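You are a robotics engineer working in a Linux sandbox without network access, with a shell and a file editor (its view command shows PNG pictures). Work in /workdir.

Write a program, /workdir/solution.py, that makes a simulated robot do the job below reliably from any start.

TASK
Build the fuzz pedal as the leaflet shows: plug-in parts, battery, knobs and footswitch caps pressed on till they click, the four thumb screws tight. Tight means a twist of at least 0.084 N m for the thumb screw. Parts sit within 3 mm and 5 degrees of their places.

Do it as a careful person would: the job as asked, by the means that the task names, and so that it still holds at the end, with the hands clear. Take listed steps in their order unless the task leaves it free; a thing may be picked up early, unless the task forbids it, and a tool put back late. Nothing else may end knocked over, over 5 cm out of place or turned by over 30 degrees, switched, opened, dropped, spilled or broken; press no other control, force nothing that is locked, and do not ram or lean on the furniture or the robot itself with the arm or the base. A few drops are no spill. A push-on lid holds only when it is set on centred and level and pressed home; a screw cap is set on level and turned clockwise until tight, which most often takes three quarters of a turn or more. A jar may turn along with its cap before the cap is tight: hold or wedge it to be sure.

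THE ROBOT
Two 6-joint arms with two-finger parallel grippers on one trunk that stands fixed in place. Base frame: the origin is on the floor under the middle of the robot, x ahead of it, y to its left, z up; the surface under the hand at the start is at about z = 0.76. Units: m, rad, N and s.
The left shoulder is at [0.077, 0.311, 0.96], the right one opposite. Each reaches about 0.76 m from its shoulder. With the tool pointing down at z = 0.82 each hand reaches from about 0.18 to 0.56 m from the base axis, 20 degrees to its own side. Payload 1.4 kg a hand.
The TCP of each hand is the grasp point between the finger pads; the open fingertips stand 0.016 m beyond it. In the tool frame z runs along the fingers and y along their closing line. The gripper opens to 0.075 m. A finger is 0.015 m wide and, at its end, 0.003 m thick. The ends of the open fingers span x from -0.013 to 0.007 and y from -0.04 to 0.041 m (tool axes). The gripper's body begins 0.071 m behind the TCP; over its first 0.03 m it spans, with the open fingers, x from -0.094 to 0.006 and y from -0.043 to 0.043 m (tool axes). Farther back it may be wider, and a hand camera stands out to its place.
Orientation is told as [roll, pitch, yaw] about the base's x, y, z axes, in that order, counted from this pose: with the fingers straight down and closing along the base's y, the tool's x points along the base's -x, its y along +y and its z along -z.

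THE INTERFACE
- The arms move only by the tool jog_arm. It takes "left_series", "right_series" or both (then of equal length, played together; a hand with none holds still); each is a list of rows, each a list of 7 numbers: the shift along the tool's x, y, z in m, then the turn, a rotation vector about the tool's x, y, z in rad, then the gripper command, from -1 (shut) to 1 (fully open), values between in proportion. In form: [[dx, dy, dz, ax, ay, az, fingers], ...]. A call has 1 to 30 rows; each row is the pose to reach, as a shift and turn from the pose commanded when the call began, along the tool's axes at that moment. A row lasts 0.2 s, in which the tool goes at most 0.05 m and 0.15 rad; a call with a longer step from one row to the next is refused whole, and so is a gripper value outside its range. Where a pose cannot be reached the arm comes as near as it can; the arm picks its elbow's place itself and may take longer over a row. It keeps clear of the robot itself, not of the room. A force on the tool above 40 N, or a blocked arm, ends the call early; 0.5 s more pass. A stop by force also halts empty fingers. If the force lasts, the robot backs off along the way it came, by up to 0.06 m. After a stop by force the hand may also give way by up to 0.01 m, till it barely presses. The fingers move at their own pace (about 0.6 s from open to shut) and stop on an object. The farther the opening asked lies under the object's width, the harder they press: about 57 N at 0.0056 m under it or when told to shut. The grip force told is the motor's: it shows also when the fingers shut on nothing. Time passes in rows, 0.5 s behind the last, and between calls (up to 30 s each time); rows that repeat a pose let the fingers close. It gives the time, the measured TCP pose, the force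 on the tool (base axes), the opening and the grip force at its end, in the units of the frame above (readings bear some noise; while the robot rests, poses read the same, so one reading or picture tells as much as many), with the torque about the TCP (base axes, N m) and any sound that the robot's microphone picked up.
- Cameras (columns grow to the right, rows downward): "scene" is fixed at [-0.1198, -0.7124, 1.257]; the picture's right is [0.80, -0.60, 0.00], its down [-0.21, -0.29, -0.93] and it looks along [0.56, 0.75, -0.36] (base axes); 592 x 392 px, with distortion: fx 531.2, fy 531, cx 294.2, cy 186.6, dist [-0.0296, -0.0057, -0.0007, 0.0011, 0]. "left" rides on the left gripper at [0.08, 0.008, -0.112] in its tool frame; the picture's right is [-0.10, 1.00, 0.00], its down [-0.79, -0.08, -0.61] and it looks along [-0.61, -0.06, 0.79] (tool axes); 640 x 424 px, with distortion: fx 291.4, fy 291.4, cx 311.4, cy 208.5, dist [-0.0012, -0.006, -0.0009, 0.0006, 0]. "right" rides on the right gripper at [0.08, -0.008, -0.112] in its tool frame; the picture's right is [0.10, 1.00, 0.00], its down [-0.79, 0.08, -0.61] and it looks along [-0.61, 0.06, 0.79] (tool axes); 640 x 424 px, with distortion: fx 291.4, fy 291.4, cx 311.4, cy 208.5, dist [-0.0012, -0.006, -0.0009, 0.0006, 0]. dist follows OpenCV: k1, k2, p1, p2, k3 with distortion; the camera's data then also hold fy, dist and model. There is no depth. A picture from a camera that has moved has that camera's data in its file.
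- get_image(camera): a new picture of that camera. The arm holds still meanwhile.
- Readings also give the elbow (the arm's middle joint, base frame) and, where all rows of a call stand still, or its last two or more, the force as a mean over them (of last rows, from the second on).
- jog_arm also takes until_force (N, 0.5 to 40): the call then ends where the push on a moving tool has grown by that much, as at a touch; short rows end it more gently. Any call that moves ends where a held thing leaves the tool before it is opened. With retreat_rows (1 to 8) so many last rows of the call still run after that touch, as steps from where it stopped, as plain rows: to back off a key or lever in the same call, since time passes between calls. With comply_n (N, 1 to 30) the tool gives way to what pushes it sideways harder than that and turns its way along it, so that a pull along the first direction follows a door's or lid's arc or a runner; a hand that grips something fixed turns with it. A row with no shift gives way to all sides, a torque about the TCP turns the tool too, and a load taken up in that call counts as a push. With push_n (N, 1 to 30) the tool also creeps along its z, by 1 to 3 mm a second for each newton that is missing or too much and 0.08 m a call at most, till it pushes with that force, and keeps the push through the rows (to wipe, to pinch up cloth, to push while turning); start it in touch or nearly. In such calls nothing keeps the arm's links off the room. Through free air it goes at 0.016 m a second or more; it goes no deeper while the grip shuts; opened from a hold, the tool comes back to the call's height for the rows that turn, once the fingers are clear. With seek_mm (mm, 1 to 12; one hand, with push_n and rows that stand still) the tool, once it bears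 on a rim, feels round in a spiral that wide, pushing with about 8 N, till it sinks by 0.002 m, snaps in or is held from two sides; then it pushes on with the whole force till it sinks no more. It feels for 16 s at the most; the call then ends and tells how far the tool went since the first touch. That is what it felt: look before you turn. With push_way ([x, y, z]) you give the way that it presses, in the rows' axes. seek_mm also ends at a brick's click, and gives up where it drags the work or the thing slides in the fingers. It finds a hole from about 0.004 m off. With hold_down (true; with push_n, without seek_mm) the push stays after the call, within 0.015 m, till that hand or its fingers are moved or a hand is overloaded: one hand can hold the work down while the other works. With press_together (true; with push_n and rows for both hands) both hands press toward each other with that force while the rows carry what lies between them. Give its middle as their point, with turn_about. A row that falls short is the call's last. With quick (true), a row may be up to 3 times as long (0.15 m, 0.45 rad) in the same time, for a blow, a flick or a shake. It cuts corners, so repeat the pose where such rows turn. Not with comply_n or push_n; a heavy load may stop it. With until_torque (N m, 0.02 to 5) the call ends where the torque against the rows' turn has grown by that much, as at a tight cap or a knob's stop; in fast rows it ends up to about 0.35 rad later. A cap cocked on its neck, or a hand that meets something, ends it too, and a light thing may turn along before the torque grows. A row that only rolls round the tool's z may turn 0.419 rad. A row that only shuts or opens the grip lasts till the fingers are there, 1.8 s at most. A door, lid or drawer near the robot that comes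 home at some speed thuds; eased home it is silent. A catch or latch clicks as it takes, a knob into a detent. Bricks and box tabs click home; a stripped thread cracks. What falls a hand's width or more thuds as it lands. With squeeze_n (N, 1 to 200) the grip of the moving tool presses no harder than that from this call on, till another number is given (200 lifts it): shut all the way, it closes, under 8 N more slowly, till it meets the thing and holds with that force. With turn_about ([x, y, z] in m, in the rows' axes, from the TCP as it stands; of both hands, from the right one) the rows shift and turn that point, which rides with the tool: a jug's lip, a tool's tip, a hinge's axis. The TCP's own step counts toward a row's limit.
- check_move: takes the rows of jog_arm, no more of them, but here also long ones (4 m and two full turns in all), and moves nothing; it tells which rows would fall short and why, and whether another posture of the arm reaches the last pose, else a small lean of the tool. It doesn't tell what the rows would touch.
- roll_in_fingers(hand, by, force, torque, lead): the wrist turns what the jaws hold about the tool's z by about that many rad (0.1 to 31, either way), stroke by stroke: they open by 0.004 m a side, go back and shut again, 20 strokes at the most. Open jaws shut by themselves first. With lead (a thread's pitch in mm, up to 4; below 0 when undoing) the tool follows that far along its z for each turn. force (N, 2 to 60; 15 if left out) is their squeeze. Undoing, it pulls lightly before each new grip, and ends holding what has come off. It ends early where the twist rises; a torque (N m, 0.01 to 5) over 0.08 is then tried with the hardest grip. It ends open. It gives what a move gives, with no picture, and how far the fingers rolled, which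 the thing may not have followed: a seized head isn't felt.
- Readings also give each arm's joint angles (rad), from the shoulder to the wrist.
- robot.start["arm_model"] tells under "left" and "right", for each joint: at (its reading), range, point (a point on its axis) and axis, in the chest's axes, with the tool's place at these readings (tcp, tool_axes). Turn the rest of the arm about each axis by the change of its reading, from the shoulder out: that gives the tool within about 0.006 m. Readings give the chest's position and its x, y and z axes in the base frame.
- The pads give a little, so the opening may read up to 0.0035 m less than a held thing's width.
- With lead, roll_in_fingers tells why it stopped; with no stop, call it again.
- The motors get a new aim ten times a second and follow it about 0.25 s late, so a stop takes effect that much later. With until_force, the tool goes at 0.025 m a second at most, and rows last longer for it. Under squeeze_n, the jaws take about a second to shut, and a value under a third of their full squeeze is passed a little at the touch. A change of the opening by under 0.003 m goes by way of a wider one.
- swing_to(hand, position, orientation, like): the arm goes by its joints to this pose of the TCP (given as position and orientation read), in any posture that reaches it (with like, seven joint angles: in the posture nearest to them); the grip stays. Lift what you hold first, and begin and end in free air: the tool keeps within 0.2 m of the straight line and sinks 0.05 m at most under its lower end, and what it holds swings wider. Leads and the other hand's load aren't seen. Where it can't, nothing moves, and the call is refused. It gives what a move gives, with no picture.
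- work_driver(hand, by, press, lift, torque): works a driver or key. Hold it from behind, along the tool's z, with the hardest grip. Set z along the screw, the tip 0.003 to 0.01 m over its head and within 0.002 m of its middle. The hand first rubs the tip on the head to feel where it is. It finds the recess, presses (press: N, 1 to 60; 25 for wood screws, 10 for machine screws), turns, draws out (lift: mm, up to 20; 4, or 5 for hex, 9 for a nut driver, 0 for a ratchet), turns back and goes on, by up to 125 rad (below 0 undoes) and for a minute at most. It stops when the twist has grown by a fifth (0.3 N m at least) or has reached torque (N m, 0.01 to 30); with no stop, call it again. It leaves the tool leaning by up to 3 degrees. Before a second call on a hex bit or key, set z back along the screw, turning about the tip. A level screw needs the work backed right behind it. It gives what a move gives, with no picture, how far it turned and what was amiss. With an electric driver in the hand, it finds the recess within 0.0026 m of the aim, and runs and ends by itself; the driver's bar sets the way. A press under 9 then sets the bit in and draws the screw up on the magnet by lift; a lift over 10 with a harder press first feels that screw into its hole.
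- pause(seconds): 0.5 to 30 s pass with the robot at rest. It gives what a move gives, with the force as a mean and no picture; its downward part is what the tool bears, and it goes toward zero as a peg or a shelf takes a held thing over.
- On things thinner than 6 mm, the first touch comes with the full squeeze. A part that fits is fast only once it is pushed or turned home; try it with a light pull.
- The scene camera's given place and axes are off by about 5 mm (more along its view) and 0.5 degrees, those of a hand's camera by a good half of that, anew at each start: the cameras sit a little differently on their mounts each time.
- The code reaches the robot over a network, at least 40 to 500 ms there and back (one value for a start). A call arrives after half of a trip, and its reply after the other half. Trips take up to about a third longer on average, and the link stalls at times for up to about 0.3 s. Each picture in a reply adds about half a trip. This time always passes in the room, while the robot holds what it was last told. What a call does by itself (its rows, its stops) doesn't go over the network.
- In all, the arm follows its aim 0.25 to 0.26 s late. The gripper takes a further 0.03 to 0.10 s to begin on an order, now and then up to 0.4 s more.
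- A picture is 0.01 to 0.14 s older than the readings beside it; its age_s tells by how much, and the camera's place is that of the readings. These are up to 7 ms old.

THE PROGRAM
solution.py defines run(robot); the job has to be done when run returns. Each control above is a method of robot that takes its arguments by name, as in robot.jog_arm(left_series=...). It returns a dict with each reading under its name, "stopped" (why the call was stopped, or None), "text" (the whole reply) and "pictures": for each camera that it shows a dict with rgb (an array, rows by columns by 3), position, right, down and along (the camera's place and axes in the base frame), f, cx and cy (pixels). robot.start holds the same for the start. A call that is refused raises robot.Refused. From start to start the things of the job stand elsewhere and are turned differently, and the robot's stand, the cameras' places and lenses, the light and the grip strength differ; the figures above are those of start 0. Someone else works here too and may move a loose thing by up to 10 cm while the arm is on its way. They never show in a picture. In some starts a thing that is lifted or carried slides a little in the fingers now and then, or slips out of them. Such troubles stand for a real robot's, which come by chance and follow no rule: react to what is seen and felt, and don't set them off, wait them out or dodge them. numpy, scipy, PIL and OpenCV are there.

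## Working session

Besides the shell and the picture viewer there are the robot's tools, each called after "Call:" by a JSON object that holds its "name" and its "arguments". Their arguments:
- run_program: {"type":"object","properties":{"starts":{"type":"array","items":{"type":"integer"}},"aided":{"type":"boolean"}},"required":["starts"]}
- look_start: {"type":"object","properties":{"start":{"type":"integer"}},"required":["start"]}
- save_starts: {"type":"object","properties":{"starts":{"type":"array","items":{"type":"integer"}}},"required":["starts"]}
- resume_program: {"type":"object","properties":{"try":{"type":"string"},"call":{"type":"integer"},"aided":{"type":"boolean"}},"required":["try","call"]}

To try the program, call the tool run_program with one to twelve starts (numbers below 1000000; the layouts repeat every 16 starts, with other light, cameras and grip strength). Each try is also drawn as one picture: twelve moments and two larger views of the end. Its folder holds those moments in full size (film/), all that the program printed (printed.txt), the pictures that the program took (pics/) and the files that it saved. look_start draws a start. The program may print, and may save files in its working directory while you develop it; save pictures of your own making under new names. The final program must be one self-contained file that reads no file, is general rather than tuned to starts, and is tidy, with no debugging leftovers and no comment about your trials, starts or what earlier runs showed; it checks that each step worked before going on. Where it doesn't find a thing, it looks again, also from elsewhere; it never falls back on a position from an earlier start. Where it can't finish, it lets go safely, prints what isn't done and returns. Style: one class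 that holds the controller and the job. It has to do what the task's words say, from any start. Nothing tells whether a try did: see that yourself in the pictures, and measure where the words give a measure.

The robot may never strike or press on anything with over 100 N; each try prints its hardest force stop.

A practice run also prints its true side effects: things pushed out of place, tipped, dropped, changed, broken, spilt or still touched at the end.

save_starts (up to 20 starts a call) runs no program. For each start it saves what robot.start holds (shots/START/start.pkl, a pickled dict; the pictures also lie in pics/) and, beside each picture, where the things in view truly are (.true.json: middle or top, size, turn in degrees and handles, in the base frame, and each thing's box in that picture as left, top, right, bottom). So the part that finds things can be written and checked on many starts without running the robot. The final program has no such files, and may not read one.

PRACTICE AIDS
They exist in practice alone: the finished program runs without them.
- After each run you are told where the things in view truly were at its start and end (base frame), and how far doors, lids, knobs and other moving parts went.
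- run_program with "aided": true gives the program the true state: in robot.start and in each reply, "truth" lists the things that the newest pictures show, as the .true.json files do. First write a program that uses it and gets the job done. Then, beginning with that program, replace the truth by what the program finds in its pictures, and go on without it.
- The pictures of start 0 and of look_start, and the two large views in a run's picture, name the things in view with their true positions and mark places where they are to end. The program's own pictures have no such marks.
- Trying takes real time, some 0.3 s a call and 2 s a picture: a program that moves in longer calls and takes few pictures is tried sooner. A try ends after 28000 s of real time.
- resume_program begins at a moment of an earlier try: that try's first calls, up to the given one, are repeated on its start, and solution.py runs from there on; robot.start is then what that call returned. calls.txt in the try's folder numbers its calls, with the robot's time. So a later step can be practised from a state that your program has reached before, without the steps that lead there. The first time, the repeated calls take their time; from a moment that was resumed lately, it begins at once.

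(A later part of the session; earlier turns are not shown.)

```bash
cd /workdir; ls; ls src dev; wc -l src/*; ls runs | tail -30
```

```text
cache
dev
pics
runs
shots
solution.py
src
src_bak_018
src_bak_020
src_bak_021
src_bak_022
start0
v
dev:
__pycache__
a_geom.py
align.py
armfit.py
base.py
build.py
c1.py
cam.py
e1.py
e2.py
e3.py
ed.py
f1.py
f2.py
f3.py
f4.py
fake.py
g1.py
g2.py
g3.py
g4.py
k1.py
kin.py
last.py
m1.py
m2.py
m3.py
m4.py
m5.py
mont.py
orth.py
prof.py
rp.py
runner.py
sf.py
sfm.py
shapefit.py
smoke.py
snap19.py
t1.py
t10.py
t11.py
t12.py
t13.py
t14.py
t15.py
t16.py
t17.py
t18.py
t19.py
t2.py
t20.py
t21.py
t22.py
t23.py
t24.py
t25.py
t26.py
t3.py
t4.py
t5.py
t6.py
t7.py
t8.py
t9.py
tr.py
truth.py
u1.py
u2.py
u3.py
u4.py
u5.py
views11.pkl
views15.pkl
views3.pkl
vis.py
x1.py
x10.py
x11.py
x12.py
x2.py
x3.py
x4.py
x5.py
x6.py
x7.py
x8.py
x9.py
zoom.py

src:
a_geom.py
b_sight.py
c_const.py
c_kit.py
d_belief.py
e_find.py
f_move.py
g_handle.py
h_job.py
   283 src/a_geom.py
   169 src/b_sight.py
    49 src/c_const.py
   174 src/c_kit.py
   235 src/d_belief.py
   197 src/e_find.py
   142 src/f_move.py
   293 src/g_handle.py
   264 src/h_job.py
  1806 total
017_start2
017_start4
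018_start0
018_start1
018_start2
018_start3
018_start4
018_start5
019_start0
019_start10
019_start2
019_start3
019_start5
019_start7
019_start9
020_start2
021_start0
023_start19
024_start1
024_start10
024_start11
024_start13
024_start14
024_start15
024_start2
024_start3
024_start4
024_start6
024_start8
024_start9
```

```bash
cd /workdir; cat src/h_job.py; cat dev/x12.py
```

```text
    # ------------------------------------------------------------ searching

    def find_plate(self, hand):
        """Finds the board or the panel, on its tray or else on the table."""
        plate, side = hand.plate, np.sign(hand.arm.base[1])
        spots = [(0.58, 0.2 * side), (0.56, 0.12 * side), (0.56, 0.28 * side), (0.4, 0.2 * side), (0.4, 0.04 * side)]
        if plate.pose is not None:
            spots.insert(0, plate.pose[:2, 3].copy())
        for x, y in spots:
            views = self.tour(hand, [self.raised(hand, frame((max(x - 0.13, 0.3), y, 0.955), TOOL_DOWN))])
            if self.find_outline(plate, views, (x, y), (0.1, 0.1), np.arange(0, 360, 7.5) * DEG):
                return
        raise Setback(f"the {plate.name} is not to be seen")

    def find_pedal(self, hand, near):
        """Finds the enclosure, or the panel once that covers it, somewhere about this point of the table."""
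        for bearing in (0, 30, -30):
            views = self.tour(hand, [self.viewpoint(hand, np.array([*near, TABLE_HEIGHT + 0.01]), bearing * DEG, 0.22)])
            if self.find_outline(self.pedal, views, near, (0.11, 0.11), np.arange(-32, 33, 4) * DEG):
                self.tour(hand, self.viewpoints(hand, self.pedal, 2), self.pedal)
                return
        raise Setback(f"the {self.pedal.name} is not to be seen")

    def sees(self, hand, thing):
        """Whether one of the large things is about where it was."""
        return any(self.measure(self.tour(hand, [tool])[0], thing) for tool in self.viewpoints(hand, thing, 2))

    def survey(self, hand):
        """Finds the hand's tray and the parts on it."""
        plate, tray = hand.plate, hand.tray
        self.find_plate(hand)
        middle = np.r_[plate.pose[:2, 3] - (0.05, 0), TABLE_HEIGHT + DECKS[tray.name]]
        views = self.tour(hand, [self.viewpoint(hand, middle + (x, y, 0), bearing * DEG, distance) for x, y, bearing, distance in TRAY_VIEWS])
        if not self.find_outline(tray, views, middle[:2], (0.05, 0.05), np.arange(-12, 13, 2) * DEG):
            raise Setback(f"the {tray.name} is not to be seen")
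        rest = DECKS[plate.name] - plate.local[2, 3]
        if abs(rest) < 6 * MM:
            self.absorb(plate, self.table, shifted(plate.local, UP * rest), np.diag([0, 0, 2 / MM ** 2, 0, 0, 0]))
        for thing in hand.parts:
            for fit in self.candidates(thing, views, tray.pose[:2, 3], (0.115, 0.105))[:1]:
                self.put(thing, self.table, fit.pose, fit.doubt + doubt(1, 1, 0, 0))

    def search(self, hand, thing, middle):
        """Looks for a small part about this point; the likeliest finds get a close look."""
        point = np.r_[middle, self.ground(np.array([middle]))[0] + 8 * MM]
        views = self.tour(hand, [self.viewpoint(hand, point, bearing * DEG, 0.19) for bearing in (-40, 0, 40)])
        fits = self.candidates(thing, views, middle, (0.075, 0.075))
        for attempt in range(2):
            if fits and fits[0].merit > LEAST_MERIT / 2:
                self.put(thing, self.table, fits[0].pose, fits[0].doubt + doubt(1, 1, 0, 0))
                if self.inspect(hand, thing):
                    return True
                fits = [fit for fit in fits if np.linalg.norm(fit.pose[:3, 3] - fits[0].pose[:3, 3]) > 0.015]
        thing.pose = None
        return False

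    def locate(self, hand, thing):
        """Makes sure where a loose thing is, searching for it ever further afield if it is not where it was."""
        if thing is hand.plate:
            if not self.sees(hand, thing):
                self.find_plate(hand)
                self.tour(hand, self.viewpoints(hand, thing, 2), thing)
            return
        if thing.pose is not None and self.inspect(hand, thing):
            return
        side, tray = np.sign(hand.arm.base[1]), hand.tray.pose[:2, 3]
        last = tray if thing.pose is None else thing.pose[:2, 3].copy()
        areas = [tray + (x, y) for x in (-0.05, 0.05) for y in (-0.05, 0.05)]
        areas += [np.array((x, y * side)) for x in (0.3, 0.42) for y in (-0.1, 0.02, 0.14, 0.26, 0.38)]
        areas += [np.array((x, y * side)) for x in (0.52, 0.6) for y in (0.0, 0.36)]
        for middle in [last] + sorted(areas, key=lambda area: np.linalg.norm(area - last)):
            if self.search(hand, thing, middle):
                return
        raise Setback(f"a {thing.name} is not to be found")

    # ------------------------------------------------------------ the job

    def fetch_pedal(self, hand):
        """Slides the enclosure, with what is in it, to where the hand can work on it from straight above."""
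        pedal = self.pedal
        for attempt in range(4):
            self.find_pedal(hand, (0.56, -0.02) if pedal.pose is None else pedal.pose[:2, 3].copy())
            goal = frame((*BENCHES[hand.side], pedal.pose[2, 3]))
            if np.linalg.norm(pedal.pose[:2, 3] - goal[:2, 3]) < 0.02 and abs(yaw_of(pedal.pose)) < 12 * DEG:
                return
            self.grip(hand, pedal, self.plan(hand, pedal, [goal]))
            for place in [frame((0.385, *pedal.pose[1:3, 3]))] * int(pedal.pose[0, 3] > 0.42) + [goal]:
                self.glide(hand, place @ inverse(pedal.local), pace=0.008, learning=0)
            beyond = shifted(goal, (goal - pedal.pose)[:3, 3] * (0.8, 0.8, 0))
            self.glide(hand, beyond @ inverse(pedal.local), pace=0.005, learning=0)
            self.let_go(hand, self.table)
        raise Setback(f"the {pedal.name} does not slide into reach")

    def check_pedal(self, hand):
        """Makes sure that the pedal stands within reach, and that the board has not come up."""
        if not self.sees(hand, self.pedal) or np.linalg.norm(self.pedal.pose[:2, 3] - BENCHES[hand.side]) > 0.04:
            self.fetch_pedal(hand)
        board = self.inner[0]
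        if hand is self.left and board.thing.fitted:
            self.loosen(board.thing, doubt(1, 2.5, 1.5, 0.5))
            if not self.sits(hand, board, 1.5 * MM):
                self.take(hand, board)
                self.lay(hand, board)

    def take(self, hand, seat):
        """Picks the part up so that it can go into the seat; it is set down and gripped anew where one grip will not do."""
        thing = seat.thing
        for attempt in range(5):
            self.locate(hand, thing)
            grip = self.plan(hand, thing, [seat.base.pose @ place for place in seat.places])
            if grip.direct:
                seat.place = inverse(seat.base.pose) @ grip.place
            hand.bound = grip.place
            self.grip(hand, thing, grip)
            self.lift(hand)
            if grip.direct:
                return
            self.set_down(hand, grip.place)
        raise Setback(f"the {thing.name} does not come to lie well")

    def sits(self, hand, seat, height):
        """Looks whether the part is in its seat, at most that high over it."""
        self.loosen(seat.thing, doubt(0.5, 1, 1, 1))
        seen = [self.measure(view, seat.thing) for view in self.tour(hand, self.viewpoints(hand, seat.thing, 2))]
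        miss = self.miss(seat, seat.thing)
        return (any(seen) and np.linalg.norm(miss[:2]) < 2.5 * MM and -2.5 * MM < miss[2] < height
                and np.linalg.norm(miss[3:5]) < 10 * DEG)

    def lay(self, hand, seat):
        """Lays the board or the panel into its place, or stands a screw in its hole."""
        self.enter(hand, seat)
        self.glide(hand, self.hold_over(hand, seat, -2 * MM), pace=0.002, learning=0)
        self.let_go(hand, seat.base)
        if not self.sits(hand, seat, (2.5 if seat.name == "screw" else 1.5) * MM):
            raise Setback(f"the {seat.name} does not lie in its place")

    def plug(self, hand, seat):
        """Presses a part into its seat till it clicks."""
        if hand.held is not None:
            self.enter(hand, seat)
            self.let_go(hand, seat.base)
        for attempt in range(3):
            if self.clicked or self.sits(hand, seat, seat.rims[0] - MM) and self.press_home(hand, seat):
                break
        else:
            if not self.sits(hand, seat, MM):
                raise Setback(f"the {seat.name} does not click")
        self.put(seat.thing, seat.base, seat.base.pose @ seat.place, doubt(0.3, 0.3, 0.5, 1))

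    def install(self, hand, seat):
        """Fits a part into the seat; one that is partly in already is not pulled out again."""
        if seat.thing is None:
            spare = [thing for thing in [hand.plate, *hand.parts] if thing.name == seat.name and not thing.fitted]
            seat.thing = min(spare, key=lambda thing: np.inf if thing.pose is None else thing.pose[0, 3])
        else:
            self.check_pedal(hand)
        if not (seat.forces and seat.thing.parent is seat.base and self.sits(hand, seat, seat.rims[0] - seat.bite)):
            self.take(hand, seat)
        (self.plug if seat.forces else self.lay)(hand, seat)
        seat.thing.fitted = True
        if seat.name == "panel":
            self.cover(seat.thing)

    def cover(self, panel):
        """From now on the panel stands for the whole pedal."""
        self.attach(panel, self.table)
        for thing in [self.pedal, self.left.plate, *self.left.parts]:
            thing.pose = None
        self.pedal, panel.name, panel.shape = panel, "pedal", self.shapes["pedal"]

    def around_screw(self, hand, seat, yaw):
        """The tool's pose that has the fingertips about a screw's head, just over the panel."""
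        hole = apply(seat.base.pose, (*seat.place[:2, 3], (FINGER_END + 3.5) * MM))
        return frame(hole, leaning(np.arctan2(*(hole - hand.arm.base)[1::-1]) + yaw, 0 * yaw))

    def wind(self, hand, seat, start, end, opening, **options):
        """Sets the fingers, then turns the tool about the screw; shut fingers bear down on it a little."""
        tools = self.around_screw(hand, seat, np.linspace(start, end, int(abs(end - start) / 0.135) + 2)[1:])
        readings = [self.reading_at(hand, tool) for tool in shifted(tools, -UP * 1.5 * MM * (opening == 0))]
        return self.follow(hand, [hand.joints] * (3 if opening else 7) + readings, opening, learning=0, **options)

    def tighten(self, hand, seat):
        """Turns a screw clockwise, stroke by stroke, till the twist is there; a limited squeeze keeps it from stripping."""
        raise Setback("no screws yet")

    def recover(self, hand):
        """Frees the hand after a setback: what it still holds is set down on the table."""
        thing = hand.held
        if thing is not None and thing is not self.pedal and hand.width > hand.held_width - 2.5 * MM:
            self.glide(hand, shifted(hand.pose, UP * 0.02), pace=0.005, learning=0)
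            turns = about_z(np.arange(0, 360, 15) * DEG) @ hand.bound[:3, :3]
            places = np.array([place for near in RESTS for place in self.rests(hand, thing, near, turns)]).reshape(-1, 4, 4)
            rates = self.rate(hand, shifted(places, UP * 2 * MM) @ inverse(thing.local), hand.width + 7 * MM, self.height_maps())
            if np.isfinite(rates).any():
                self.set_down(hand, places[rates.argmax()])
                return
        if thing is not None:
            fall = self.ground(thing.pose[None, :3, 3], thing)[0] - apply(thing.pose, thing.shape.skin)[:, 2].min()
            if hand.width > hand.held_width - 2.5 * MM:
                self.glide(hand, shifted(hand.pose, UP * fall), pace=0.002, learning=0)
            else:
                self.put(thing, hand, shifted(thing.pose, UP * fall), doubt(0, 0, 0, 0))
                thing.tilt = 90 * DEG
            self.put(thing, self.table, thing.pose, doubt(4, 3, 2, 5))
        hand.held = None
        self.relax(hand, min(hand.width + 7 * MM, WIDEST))
        self.glide(hand, shifted(hand.pose, UP * 0.02), pace=0.005)

    def insist(self, step, hand, *arguments):
        """Does a step, starting it over after each setback; tells whether it got done."""
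        for attempt in range(ATTEMPTS):
            try:
                if attempt or hand.held is not None:
                    self.recover(hand)
                step(hand, *arguments)
                return True
            except (Setback, self.robot.Refused, np.linalg.LinAlgError) as setback:
                print(f"Setback: {setback}.")
        return False

    @staticmethod
    def seats(name, base, spots, rims, yaws=(0,), play=6.0):
        """Where parts go: spots in the base and the heights of the rims over them in mm, turns and their play in degrees."""
        loose = name in ("board", "panel", "screw")
        return [Record(name=name, base=base, places=[frame(np.array(spot) * MM, about_z(yaw * DEG)) for yaw in yaws],
                       rims=np.array(rims) * MM, bite=(3.2 if name == "screw" else 2.6) * MM, play=play, thing=None,
                       nudges=(3,) if loose else PRESSES[:4], forces=() if loose else PRESSES) for spot in spots]

    def steps(self):
        """The job in the leaflet's order: what each step does, its method and that method's arguments."""
        left, right, box, board, panel = self.left, self.right, self.pedal, self.left.plate, self.right.plate
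        self.inner = (self.seats("board", box, [(19, 0, 12.2)], [7.8], play=0.4)
                      + self.seats("capacitor", board, [(0.7, -31, 0), (0.7, 31, 0)], [5.4])
                      + self.seats("chip", board, [(-22.3, 0, 0)], [5.4], (0, 180), 1.2)
                      + self.seats("relay", board, [(0.7, 0, 0)], [5.4], (0, 180), 1.2)
                      + self.seats("transistor", board, [(-22.3, -31, 0), (-22.3, 31, 0)], [5.4])
                      + self.seats("battery", box, [(-36.5, 0, 5)], [5], play=0.8))
        lid = self.seats("panel", box, [(0, 0, 37)], [16.9, 6.5], play=0.3)
        screws = self.seats("screw", panel, [(51 * x, 64.5 * y, -4.5) for x, y in ((-1, -1), (1, 1), (1, -1), (-1, 1))], [4.5])
        tops = (self.seats("knob", panel, [(41.6, y, 1) for y in (36, 0, -36)], [11], play=1.2)
                + self.seats("cap", panel, [(-29.8, y, 9) for y in (42.1, -42.1)], [7.4]))
        self.outer = lid + screws + tops

        def prepare(hand):
            return [(f"find the parts on the {hand.side}", self.survey, hand), ("bring the enclosure near", self.fetch_pedal, hand)]

        def fit(hand, seats):
            return [(f"fit a {seat.name}", self.install, hand, seat) for seat in seats]

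        return (prepare(left) + fit(left, self.inner) + prepare(right) + fit(right, lid + screws)
                + [("tighten a screw", self.tighten, right, seat) for seat in screws] + fit(right, tops))

    def build(self):
        steps = self.steps()
        while steps and self.insist(*steps[0][1:]):
            steps.pop(0)
        for hand in self.hands:
            self.insist(self.park, hand)
        print("Not done: " + ", ".join(step[0] for step in steps) + "." if steps else "The pedal is built.")


def run(robot):
    PedalBuilder(robot).build()
from tr import *
START=int(os.getcwd().split('start')[-1].split('_')[0]) if 'start' in os.getcwd() else 0
LEFT=(3,9,10,13,14,15)
def tyaw(h): return wrap(yaw_of(h.pose@frame(rotation=TOOL_DOWN))-np.arctan2(*(h.pose[:3,3]-h.arm.base)[1::-1]))
def state(b,h,seat,tag,r):
    c=b.around_screw(h,seat,0)[:3,3]
    say(b,tag,'yaw %.2f'%tyaw(h),'off',v3((h.pose[:3,3]-c)*1000),'F',v3(h.force),'Tz',r['right_ft_torque'][2],'w',round(h.width*1000,1),'grip',r['right_gripper_force'],r.get('heard') or '',r['stopped'] or '')
COUNT=[0]
def tighten(b,h,seat):
    k=COUNT[0]; COUNT[0]+=1; half=STROKE/2; t=seat.thing
    until={'until_torque':0.1} if (START+k)%2 else {}
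    f=(18,25,35,50)[k%4] if until else (12,15,18,22)[k%4]
    def see(tag):
        before=b.pedal.pose.copy(); b.loosen(b.pedal,doubt(1.5,0.1,0.1,3)); b.loosen(t,doubt(0.1,0.6,0.5,0)); ok=b.look(h,b.pedal); v=b.views[-1]
        if not ok:
            b.loosen(b.pedal,doubt(8,0.1,0.1,8)); ok=b.look(h,b.pedal); v=b.views[-1]
        b.measure(v,t); s=step_between(before,b.pedal.pose)
        say(b,tag,'SEE',fs(v,b.pedal),fs(v,t),'z %.1f'%(b.miss(seat,t)[2]*1000),'moved',v3(s[:2]*1000),round(s[5]/DEG,1),'TRUE',truth(b,'screw',t.pose[:3,3]),'PANEL',truth(b,'panel',b.pedal.pose[:3,3])); snap(b,'scr',[t],4,30)
        if not ok: raise Setback('pedal lost')
        b.settle(h,b.around_screw(h,seat,half),np.r_[MM,MM,1.2*MM,2*DEG,2*DEG,10*DEG])
    b.travel(h,shifted(b.around_screw(h,seat,half),UP*0.02),0.022); b.look(h)
    b.glide(h,b.around_screw(h,seat,half),pace=0.004)
    extra=None
    for i in range(26):
        see(i)
        if extra is None: r=b.wind(h,seat,half,-half,0.0,squeeze_n=f,**until)
        else: f=extra.pop(0); r=b.wind(h,seat,half,half-0.35,0.0,squeeze_n=f)
        state(b,h,seat,f' turn {f} {until if extra is None else "short"}',r)
        if h.twist>0.1 or r['stopped'] or extra is not None:
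            say(b,'   more',[b.robot.pause(seconds=0.5)['right_ft_torque'][2] for _ in range(2)])
        if extra is None and (h.twist>0.12 or r['stopped'] and i>3 or i==20): extra=[15,25] if k<2 else [20,35,60]
        r=b.wind(h,seat,tyaw(h),half,0.022,squeeze_n=200)
        if extra==[]: break
    see('end')
    b.glide(h,shifted(h.pose,UP*0.02),pace=0.005)
tighten.__name__='tighten'
P.tighten=tighten
prog.ATTEMPTS=2
def run(robot):
    b=PedalBuilder(Logged(robot)); steps=b.steps()
    steps=steps[:10] if START in LEFT else steps[:3]+steps[10:]
    for s in steps:
        if not b.insist(*s[1:]):
            if len(s)<4 or s[3].name in DECKS: break
            try: b.recover(s[2])
            except Setback as e: say(b,'RECOVER FAILED',e); break
            if s[3].thing is not None: s[3].thing.fitted=True
    for h in b.hands: b.insist(b.park,h)
    print(*OUT,sep=', ')
```

```bash
cd /workdir; cat src/a_geom.py src/c_const.py
```

```text
"""Builds the fuzz pedal with the two arms, guided by the hand cameras."""
import functools
import itertools
from types import SimpleNamespace as Record

import cv2
import numpy as np
from scipy.spatial import ConvexHull
from scipy.spatial.transform import Rotation

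MM = 0.001
DEG = np.pi / 180
UP = np.array([0.0, 0.0, 1.0])
TOOL_DOWN = np.diag([-1.0, 1.0, -1.0])


# ---------------------------------------------------------------- geometry
# A pose is a 4 x 4 matrix; a step is a shift and a rotation vector, six numbers in all.

def turn(vector):
    return Rotation.from_rotvec(np.array(vector, float)).as_matrix()


def turn_of(matrix):
    return Rotation.from_matrix(matrix).as_rotvec()


def about_z(angle):
    return turn(np.multiply.outer(angle, UP))


def about_y(angle):
    return turn(np.multiply.outer(angle, [0, 1, 0]))


def unit(vector):
    return vector / (np.linalg.norm(vector, axis=-1, keepdims=True) + 1e-12)


def ramp(value, low, high):
    return np.clip((value - low) / (high - low), 0, 1)


def wrap(angle, period=2 * np.pi):
    return (angle + period / 2) % period - period / 2


def frame(position=(0, 0, 0), rotation=np.eye(3)):
    pose = np.zeros(np.broadcast_shapes(np.shape(position)[:-1], np.shape(rotation)[:-2]) + (4, 4))
    pose[..., :3, :3], pose[..., :3, 3], pose[..., 3, 3] = rotation, position, 1
    return pose


def inverse(pose):
    return np.linalg.inv(pose)


def apply(pose, points):
    return np.asarray(points) @ pose[:3, :3].T + pose[:3, 3]


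def shifted(pose, shift):
    return frame(pose[..., :3, 3] + shift, pose[..., :3, :3])


def nudged(pose, step):
    """The pose shifted by step[:3] and turned about its own origin by step[3:]."""
    return frame(pose[:3, 3] + step[..., :3], turn(step[..., 3:]) @ pose[:3, :3])


def step_between(start, end):
    return np.r_[end[:3, 3] - start[:3, 3], turn_of(end[:3, :3] @ start[:3, :3].T)]


def yaw_of(pose):
    return np.arctan2(pose[1, 0], pose[0, 0])


def tilt_of(pose):
    return np.arccos(np.clip(pose[2, 2], -1, 1))


def leaning(yaw, lean):
    """The tool's axes when its fingers point down and lean toward the heading yaw."""
    return about_z(yaw) @ about_y(-np.asarray(lean)) @ TOOL_DOWN


def carried(lever=(0, 0, 0), axes=np.eye(3)):
    """How a step, given along the axes, moves a frame that rides at the lever's end."""
    x, y, z = lever
    jacobian = np.zeros((6, 6))
    jacobian[:3, :3] = jacobian[3:, 3:] = axes
    jacobian[:3, 3:] = np.array([[0, z, -y], [-z, 0, x], [y, -x, 0]]) @ axes
    return jacobian


def doubt(across, height, tilt, yaw):
    """The covariance of a step, from spreads in millimetres and degrees."""
    return np.diag(np.square([across * MM, across * MM, height * MM, tilt * DEG, tilt * DEG, yaw * DEG]))


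# ---------------------------------------------------------------- shapes
# A shape is made of convex solids, which hide and block things, and of marks: points on its
# edges, each with its direction, the signed radius if it is on a cylinder's flank, and the
# edge's length if that is straight. Sizes in mm.

def line(start, end, spacing=3.0):
    start, end = np.array(start, float), np.array(end, float)
    length = np.linalg.norm(end - start)
    count = int(np.clip(length / spacing + 0.37, 2, 24))
    return [Record(marks=[[*(start + (end - start) * (k + 1) / (count + 1)), *unit(end - start), 0, length]
                          for k in range(count)])]


def path(*corners, spacing=3.0):
    return sum((line(a, b, spacing) for a, b in zip(corners, corners[1:])), [])


def rect(x, y, half_x, half_y, z):
    return path(*[(x + a * half_x, y + b * half_y, z) for a, b in ((1, 1), (-1, 1), (-1, -1), (1, -1), (1, 1))])


def circle(x, y, radius, z):
    angles = np.linspace(0, 2 * np.pi, 10 if radius < 3.7 else 18, endpoint=False)
    return [Record(marks=[[x + radius * np.cos(a), y + radius * np.sin(a), z, -np.sin(a), np.cos(a), 0, 0, 0]
                          for a in angles])]


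def solid(corners, colour=None):
    return [Record(corners=np.array(corners, float), colour=colour)]


def block(x, y, half_x, half_y, low, high, colour=None):
    return solid(list(itertools.product((x - half_x, x + half_x), (y - half_y, y + half_y), (low, high))), colour)


def peg(x, y, radius, low, high, colour=None, top_radius=None):
    angles = np.linspace(0, 2 * np.pi, 12, endpoint=False)
    return solid([(x + r * np.cos(a), y + r * np.sin(a), z)
                  for r, z in ((radius, low), (top_radius or radius, high)) for a in angles], colour)


def box(x, y, half_x, half_y, low, high, colour=None, foot=True):
    parts = block(x, y, half_x, half_y, low, high, colour) + rect(x, y, half_x, half_y, high)
    if high - low > 2.7:
        for a, b in itertools.product((x - half_x, x + half_x), (y - half_y, y + half_y)):
            parts += line((a, b, low), (a, b, high), 2.0)
    return parts + (rect(x, y, half_x, half_y, low) if foot else [])


def cylinder(x, y, radius, low, high, colour=None, foot=True, top_radius=None):
    top_radius = top_radius or radius
    flanks = [[x, y, low + (high - low) * share, 0, 0, 1, side * (radius + (top_radius - radius) * share), 0]
              for share in np.linspace(0, 1, 5 if high - low < 7.3 else 7)[1:-1] for side in (-1, 1)]
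    return (peg(x, y, radius, low, high, colour, top_radius) + [Record(marks=flanks)]
            + circle(x, y, top_radius, high) + (circle(x, y, radius, low) if foot else []))


def make_shape(parts):
    marks = np.array([mark for part in parts for mark in getattr(part, "marks", [])], float).reshape(-1, 8)
    solids = [part for part in parts if hasattr(part, "corners")]
    corners = [part.corners * MM for part in solids]
    planes = np.tile([0.0, 0, 0, -1], (14, len(solids), 1))
    skin = []
    for index, points in enumerate(corners):
        hull = ConvexHull(points)
        faces = np.unique(hull.equations.round(6) + 0.0, axis=0)[:14]
        planes[:len(faces), index] = faces
        touching = np.abs(points @ faces[:, :3].T + faces[:, 3]) < 0.01 * MM
        for a, b in zip(*np.nonzero(np.triu(touching.astype(int) @ touching.T >= 2, 1))):
            count = min(int(np.linalg.norm(points[a] - points[b]) / (3 * MM)) + 2, 26)
            skin.append(np.linspace(points[a], points[b], count))
    every = np.vstack(corners)
    return Record(points=marks[:, :3] * MM, ways=marks[:, 3:6], radii=marks[:, 6] * MM,
                  bold=(marks[:, 7] > 62) | (marks[:, 7] < 62).all(), corners=corners,
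                  planes=planes.astype(np.float32), skin=np.unique(np.vstack(skin).round(4), axis=0),
                  colours=[part.colour for part in solids], low=every.min(0), high=every.max(0),
                  middle=(every.min(0) + every.max(0)) / 2, reach=np.linalg.norm(np.ptp(every, axis=0)) / 2)


def heights_over(shape, points):
    """For each face of each of the shape's solids, the height of each point over it."""
    faces = shape.planes.reshape(-1, 4)
    return (faces[:, :3] @ points.T.astype(np.float32) + faces[:, 3:]).reshape(*shape.planes.shape[:2], -1)


def hidden_by(shape, points, eye, margin=-0.15 * MM):
    """Which of the points the shape, grown by the margin, hides from the eye (all in the shape's frame)."""
    heights = heights_over(shape, np.vstack([eye, points])) - np.float32(margin)
    heights = heights[:, ~(heights > 0).all(2).any(0)]
    rate = heights[..., :1] - heights[..., 1:] + np.float32(1e-9)
    cut = -heights[..., 1:] / rate
    return (np.where(rate < 0, cut, 0).max(0) < np.where(rate >= 0, cut, 1).min(0)).any(0)


def clearance(shape, points, enough):
    """About how far the nearest of the points (in the shape's frame) is from the shape."""
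    near = points[((points > shape.low - enough) & (points < shape.high + enough)).all(1)]
    return min(heights_over(shape, near).max(0).min(), enough) if len(near) else enough


def gap_between(first, first_pose, second, second_pose, enough):
    relative = inverse(first_pose) @ second_pose
    if np.linalg.norm(apply(relative, second.middle) - first.middle) > first.reach + second.reach + enough:
        return enough
    return min(clearance(first, apply(relative, second.skin), enough),
               clearance(second, apply(inverse(relative), first.skin), enough))


# ---------------------------------------------------------------- arms
# Joints, as counted here: azimuth, three pitches, the wrist's sideways tilt and its roll.

def make_arm(start, side):
    model = start["arm_model"][side]
    at, limits, points, axes = (np.array(model[key])[[0, 1, 3, 4, 5, 6]] for key in ("at", "range", "point", "axis"))
    points = points + start["chest position"]
    tool = frame(np.add(model["tcp"], start["chest position"]), turn(turn_of(np.array(model["tool_axes"]).T)))
    wrist = points[4] + axes[4] * ((points[5] - points[4]) @ axes[4])
    arm = Record(base=np.r_[points[0, :2], points[1, 2]], offset=np.linalg.norm(points[1, :2] - points[0, :2]),
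                 links=np.linalg.norm(np.diff([*points[1:4], wrist], axis=0), axis=1),
                 wrist=apply(inverse(tool), wrist))
    joints = joints_for(arm, tool)
    signs = np.sign((arm_axes(arm, joints)[1] * axes).sum(1))
    arm.limits = np.sort(joints[:, None] + signs[:, None] * (limits - at[:, None]), axis=1)
    return arm


def arm_points(arm, joints):
    """Shoulder, elbow, the forearm's end and the wrist."""
    out = about_z(joints[..., 0])[..., 0]
    points = [arm.base + out * arm.offset]
    for length, pitch in zip(arm.links, np.cumsum(joints[..., 1:4], -1).T):
        points.append(points[-1] + length * (out * np.sin(pitch)[..., None] + UP * np.cos(pitch)[..., None]))
    return points


def tool_pose(arm, joints):
    angles = np.stack([joints[..., 1:4].sum(-1), joints[..., 4], joints[..., 5]], -1)
    rotation = about_z(joints[..., 0]) @ Rotation.from_euler("YXZ", angles).as_matrix()
    return frame(arm_points(arm, joints)[-1] - rotation @ arm.wrist, rotation)


def joints_for(arm, pose):
    """The joints that give the tool this pose; where it is out of reach, the elbow comes out straight."""
    wrist = pose[..., :3, 3] + pose[..., :3, :3] @ arm.wrist - arm.base
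    azimuth = np.arctan2(wrist[..., 1], wrist[..., 0])
    local = about_z(-azimuth) @ pose[..., :3, :3]
    pitch = np.arctan2(local[..., 0, 2], local[..., 2, 2]) % (2 * np.pi)
    upper, fore, last = arm.links
    out = np.hypot(wrist[..., 0], wrist[..., 1]) - arm.offset - last * np.sin(pitch)
    up = wrist[..., 2] - last * np.cos(pitch)
    elbow = np.arccos(np.clip((out ** 2 + up ** 2 - upper ** 2 - fore ** 2) / (2 * upper * fore), -1, 1))
    shoulder = np.arctan2(out, up) - np.arctan2(fore * np.sin(elbow), upper + fore * np.cos(elbow))
    return np.stack([azimuth, shoulder, elbow, pitch - shoulder - elbow,
                     -np.arcsin(np.clip(local[..., 1, 2], -1, 1)), np.arctan2(local[..., 1, 0], local[..., 1, 1])], -1)


def joint_room(arm, joints):
    """The least angle left to a joint's stop; a nearly straight elbow counts as one."""
    room = np.minimum(joints - arm.limits[:, 0], arm.limits[:, 1] - joints)
    return np.minimum(room.min(-1), joints[..., 2] - 0.4)


def arm_axes(arm, joints):
    """A point on each joint's axis, and that axis."""
    points = arm_points(arm, joints)
    plane = about_z(joints[0])
    axes = [UP, *[plane[:, 1]] * 3, (plane @ about_y(joints[1:4].sum()))[:, 0], tool_pose(arm, joints)[:3, 2]]
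    return np.array([arm.base, *points, points[-1]]), np.array(axes)


def arm_jacobian(arm, joints, point):
    points, axes = arm_axes(arm, joints)
    return np.vstack([np.cross(axes, point - points).T, axes.T])


def gravity_loads(arm, joints):
    """Roughly the torque (N m) that the arm's weight puts on each joint."""
    points, axes = arm_axes(arm, joints)
    middles = np.array([*(points[1:3] + points[2:4]) / 2, points[3], points[4],
                        apply(tool_pose(arm, joints), (-0.04, 0, -0.1))])
    torques = np.cross(middles - points[:, None], -9.8 * np.outer([1.4, 0.9, 0.45, 0.4, 0.7], UP))
    return np.triu((torques * axes[:, None]).sum(2), -1).sum(1)


TABLE_HEIGHT = 0.76
WIDEST = 0.075
HEADROOM = 0.097
SIGHT_LINE = np.array([-0.55, 0, 0.835])
JOINT_OFFSET = np.array([0.03, 0.02, 0.02, 0.045, 0.04, 0.045])
JOINT_SLACK = np.array([0.9, 0.8, 0.9, 1.0, 0.9, 0.6]) * 1e-3
JOINT_PLAY = np.array([2.85, 0.8, 0.6, 0.1, 0.6, 0.85]) * 1e-3
JOINT_SAG = np.array([0, 1.3, 2.7, 3.5, 3.5, 0]) * 1e-3
JOINT_SAG_DOUBT = np.array([0.01, 0.6, 1.8, 5, 4, 0.01]) * 1e-3
JOINT_FRICTION = np.array([3.8, 15, 9.5, 7, 5, 6.5]) * 1e-3
JOINT_STIFFNESS = np.array([80.0, 80, 80, 10, 10, 10])
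LEAST_JOINT_STEP = np.array([1, 1.2, 2.5, 2.5, 1.5, 2]) * 1e-3
VIEWS_KEPT, ATTEMPTS = 8, 5
FINGER_END = 15.6
MAP_CORNER, MAP_SIZE = np.array([0.1, -0.55]), (700, 1100)
# The room that the gripper is given, sideways and below in mm: least at the fingertips, most at its body.
MARGINS = ((1, 0.4), (2.5, 1.8), (4.5, 4.5), (7, 8))
# The large things, each with its height over the table as the kit is laid out.
DECKS = {"board": 0.038, "panel": 0.0412, "enclosure": 0.002, "pedal": 0.039, "parts tray": 0.026, "panel tray": 0.026}
LANDMARKS = ("board", "panel", "enclosure", "pedal")

# A colour as log(red / green) and log(blue / green), the least share of that, and its width.
HUES = {"green": (-1.05, -0.55, 0.5, 0.3), "purple": (0.8, 0.95, 0.5, 0.3), "blue": (-0.35, 0.6, 0.42, 0.25),
        "orange": (0.63, -0.95, 0.72, 0.16), "gold": (0.29, -0.9, 0.62, 0.13), "red": (1.45, -0.15, 0.55, 0.35)}
# For a colour that shadows or the mat may share: the sureness from which it counts, its cap and its weight.
COLOUR_WORTH = {"black": (0.25, 0.5, 1), "pins": (0.3, 0.9, 2), "silver": (0.1, 1, 0.4)}
BONUS = 3.0
LEAST_SUPPORT, LEAST_TINTED, LEAST_MERIT, SURE_MERIT = 0.37, 0.25, 10.0, 17.0
MOST_LEAN = 42 * DEG
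PRESSES = (7, 10, 13, 16, 20, 24, 28)
STROKE, MOST_STROKES, SCREW_SQUEEZE, SCREW_TWIST = 2.6, 24, 15, 0.13
ON_END = np.array([[0.0, 0, -1], [-1, 0, 0], [0, 1, 0]])
FINGERTIPS = np.array([1, 0, FINGER_END]) * MM
COLUMN = np.array([(0.095 * np.cos(angle), 0.095 * np.sin(angle), 0.1) for angle in np.arange(0, 360, 15) * DEG])
# The space beside a tray's outer edge, where other things stand.
NEIGHBOURS = np.array(list(itertools.product((-0.12, 0.15), (0.112, 0.25), (-0.026, 0.04))))
BENCHES = {"left": (0.36, 0.02), "right": (0.355, -0.085)}
# Where a part is set down between two grips: on the table, well out or close in, or on the near half of its tray.
RESTS = ((0.39, 0.2), (0.3, 0.27), (0.5, 0.2))
# Where, about the place that it aims at, a part is tried until it goes in.
PECKS = [(0, 0)] * 2 + [radius * MM * about_z(index * 2.4)[:2, 0] for index, radius in enumerate(np.linspace(0.7, 2.2, 10))]
# Looks at a tray: the point aimed at, from its middle, the bearing and the distance.
TRAY_VIEWS = ((-0.03, 0, 0, 0.22), (-0.05, 0.045, -30, 0.17), (0.04, 0.045, -25, 0.17), (0.05, 0, 0, 0.18),
              (0.04, -0.045, 35, 0.17), (-0.05, -0.045, 40, 0.17), (-0.06, 0, 0, 0.17))
# What lies on each hand's side: a plate on a tray, and the small parts.
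KIT = {"left": ("board", "parts tray", "battery", "relay", "capacitor", "capacitor", "chip", "transistor", "transistor"),
       "right": ("panel", "panel tray", "cap", "cap", "knob", "knob", "knob", "screw", "screw", "screw", "screw")}
```

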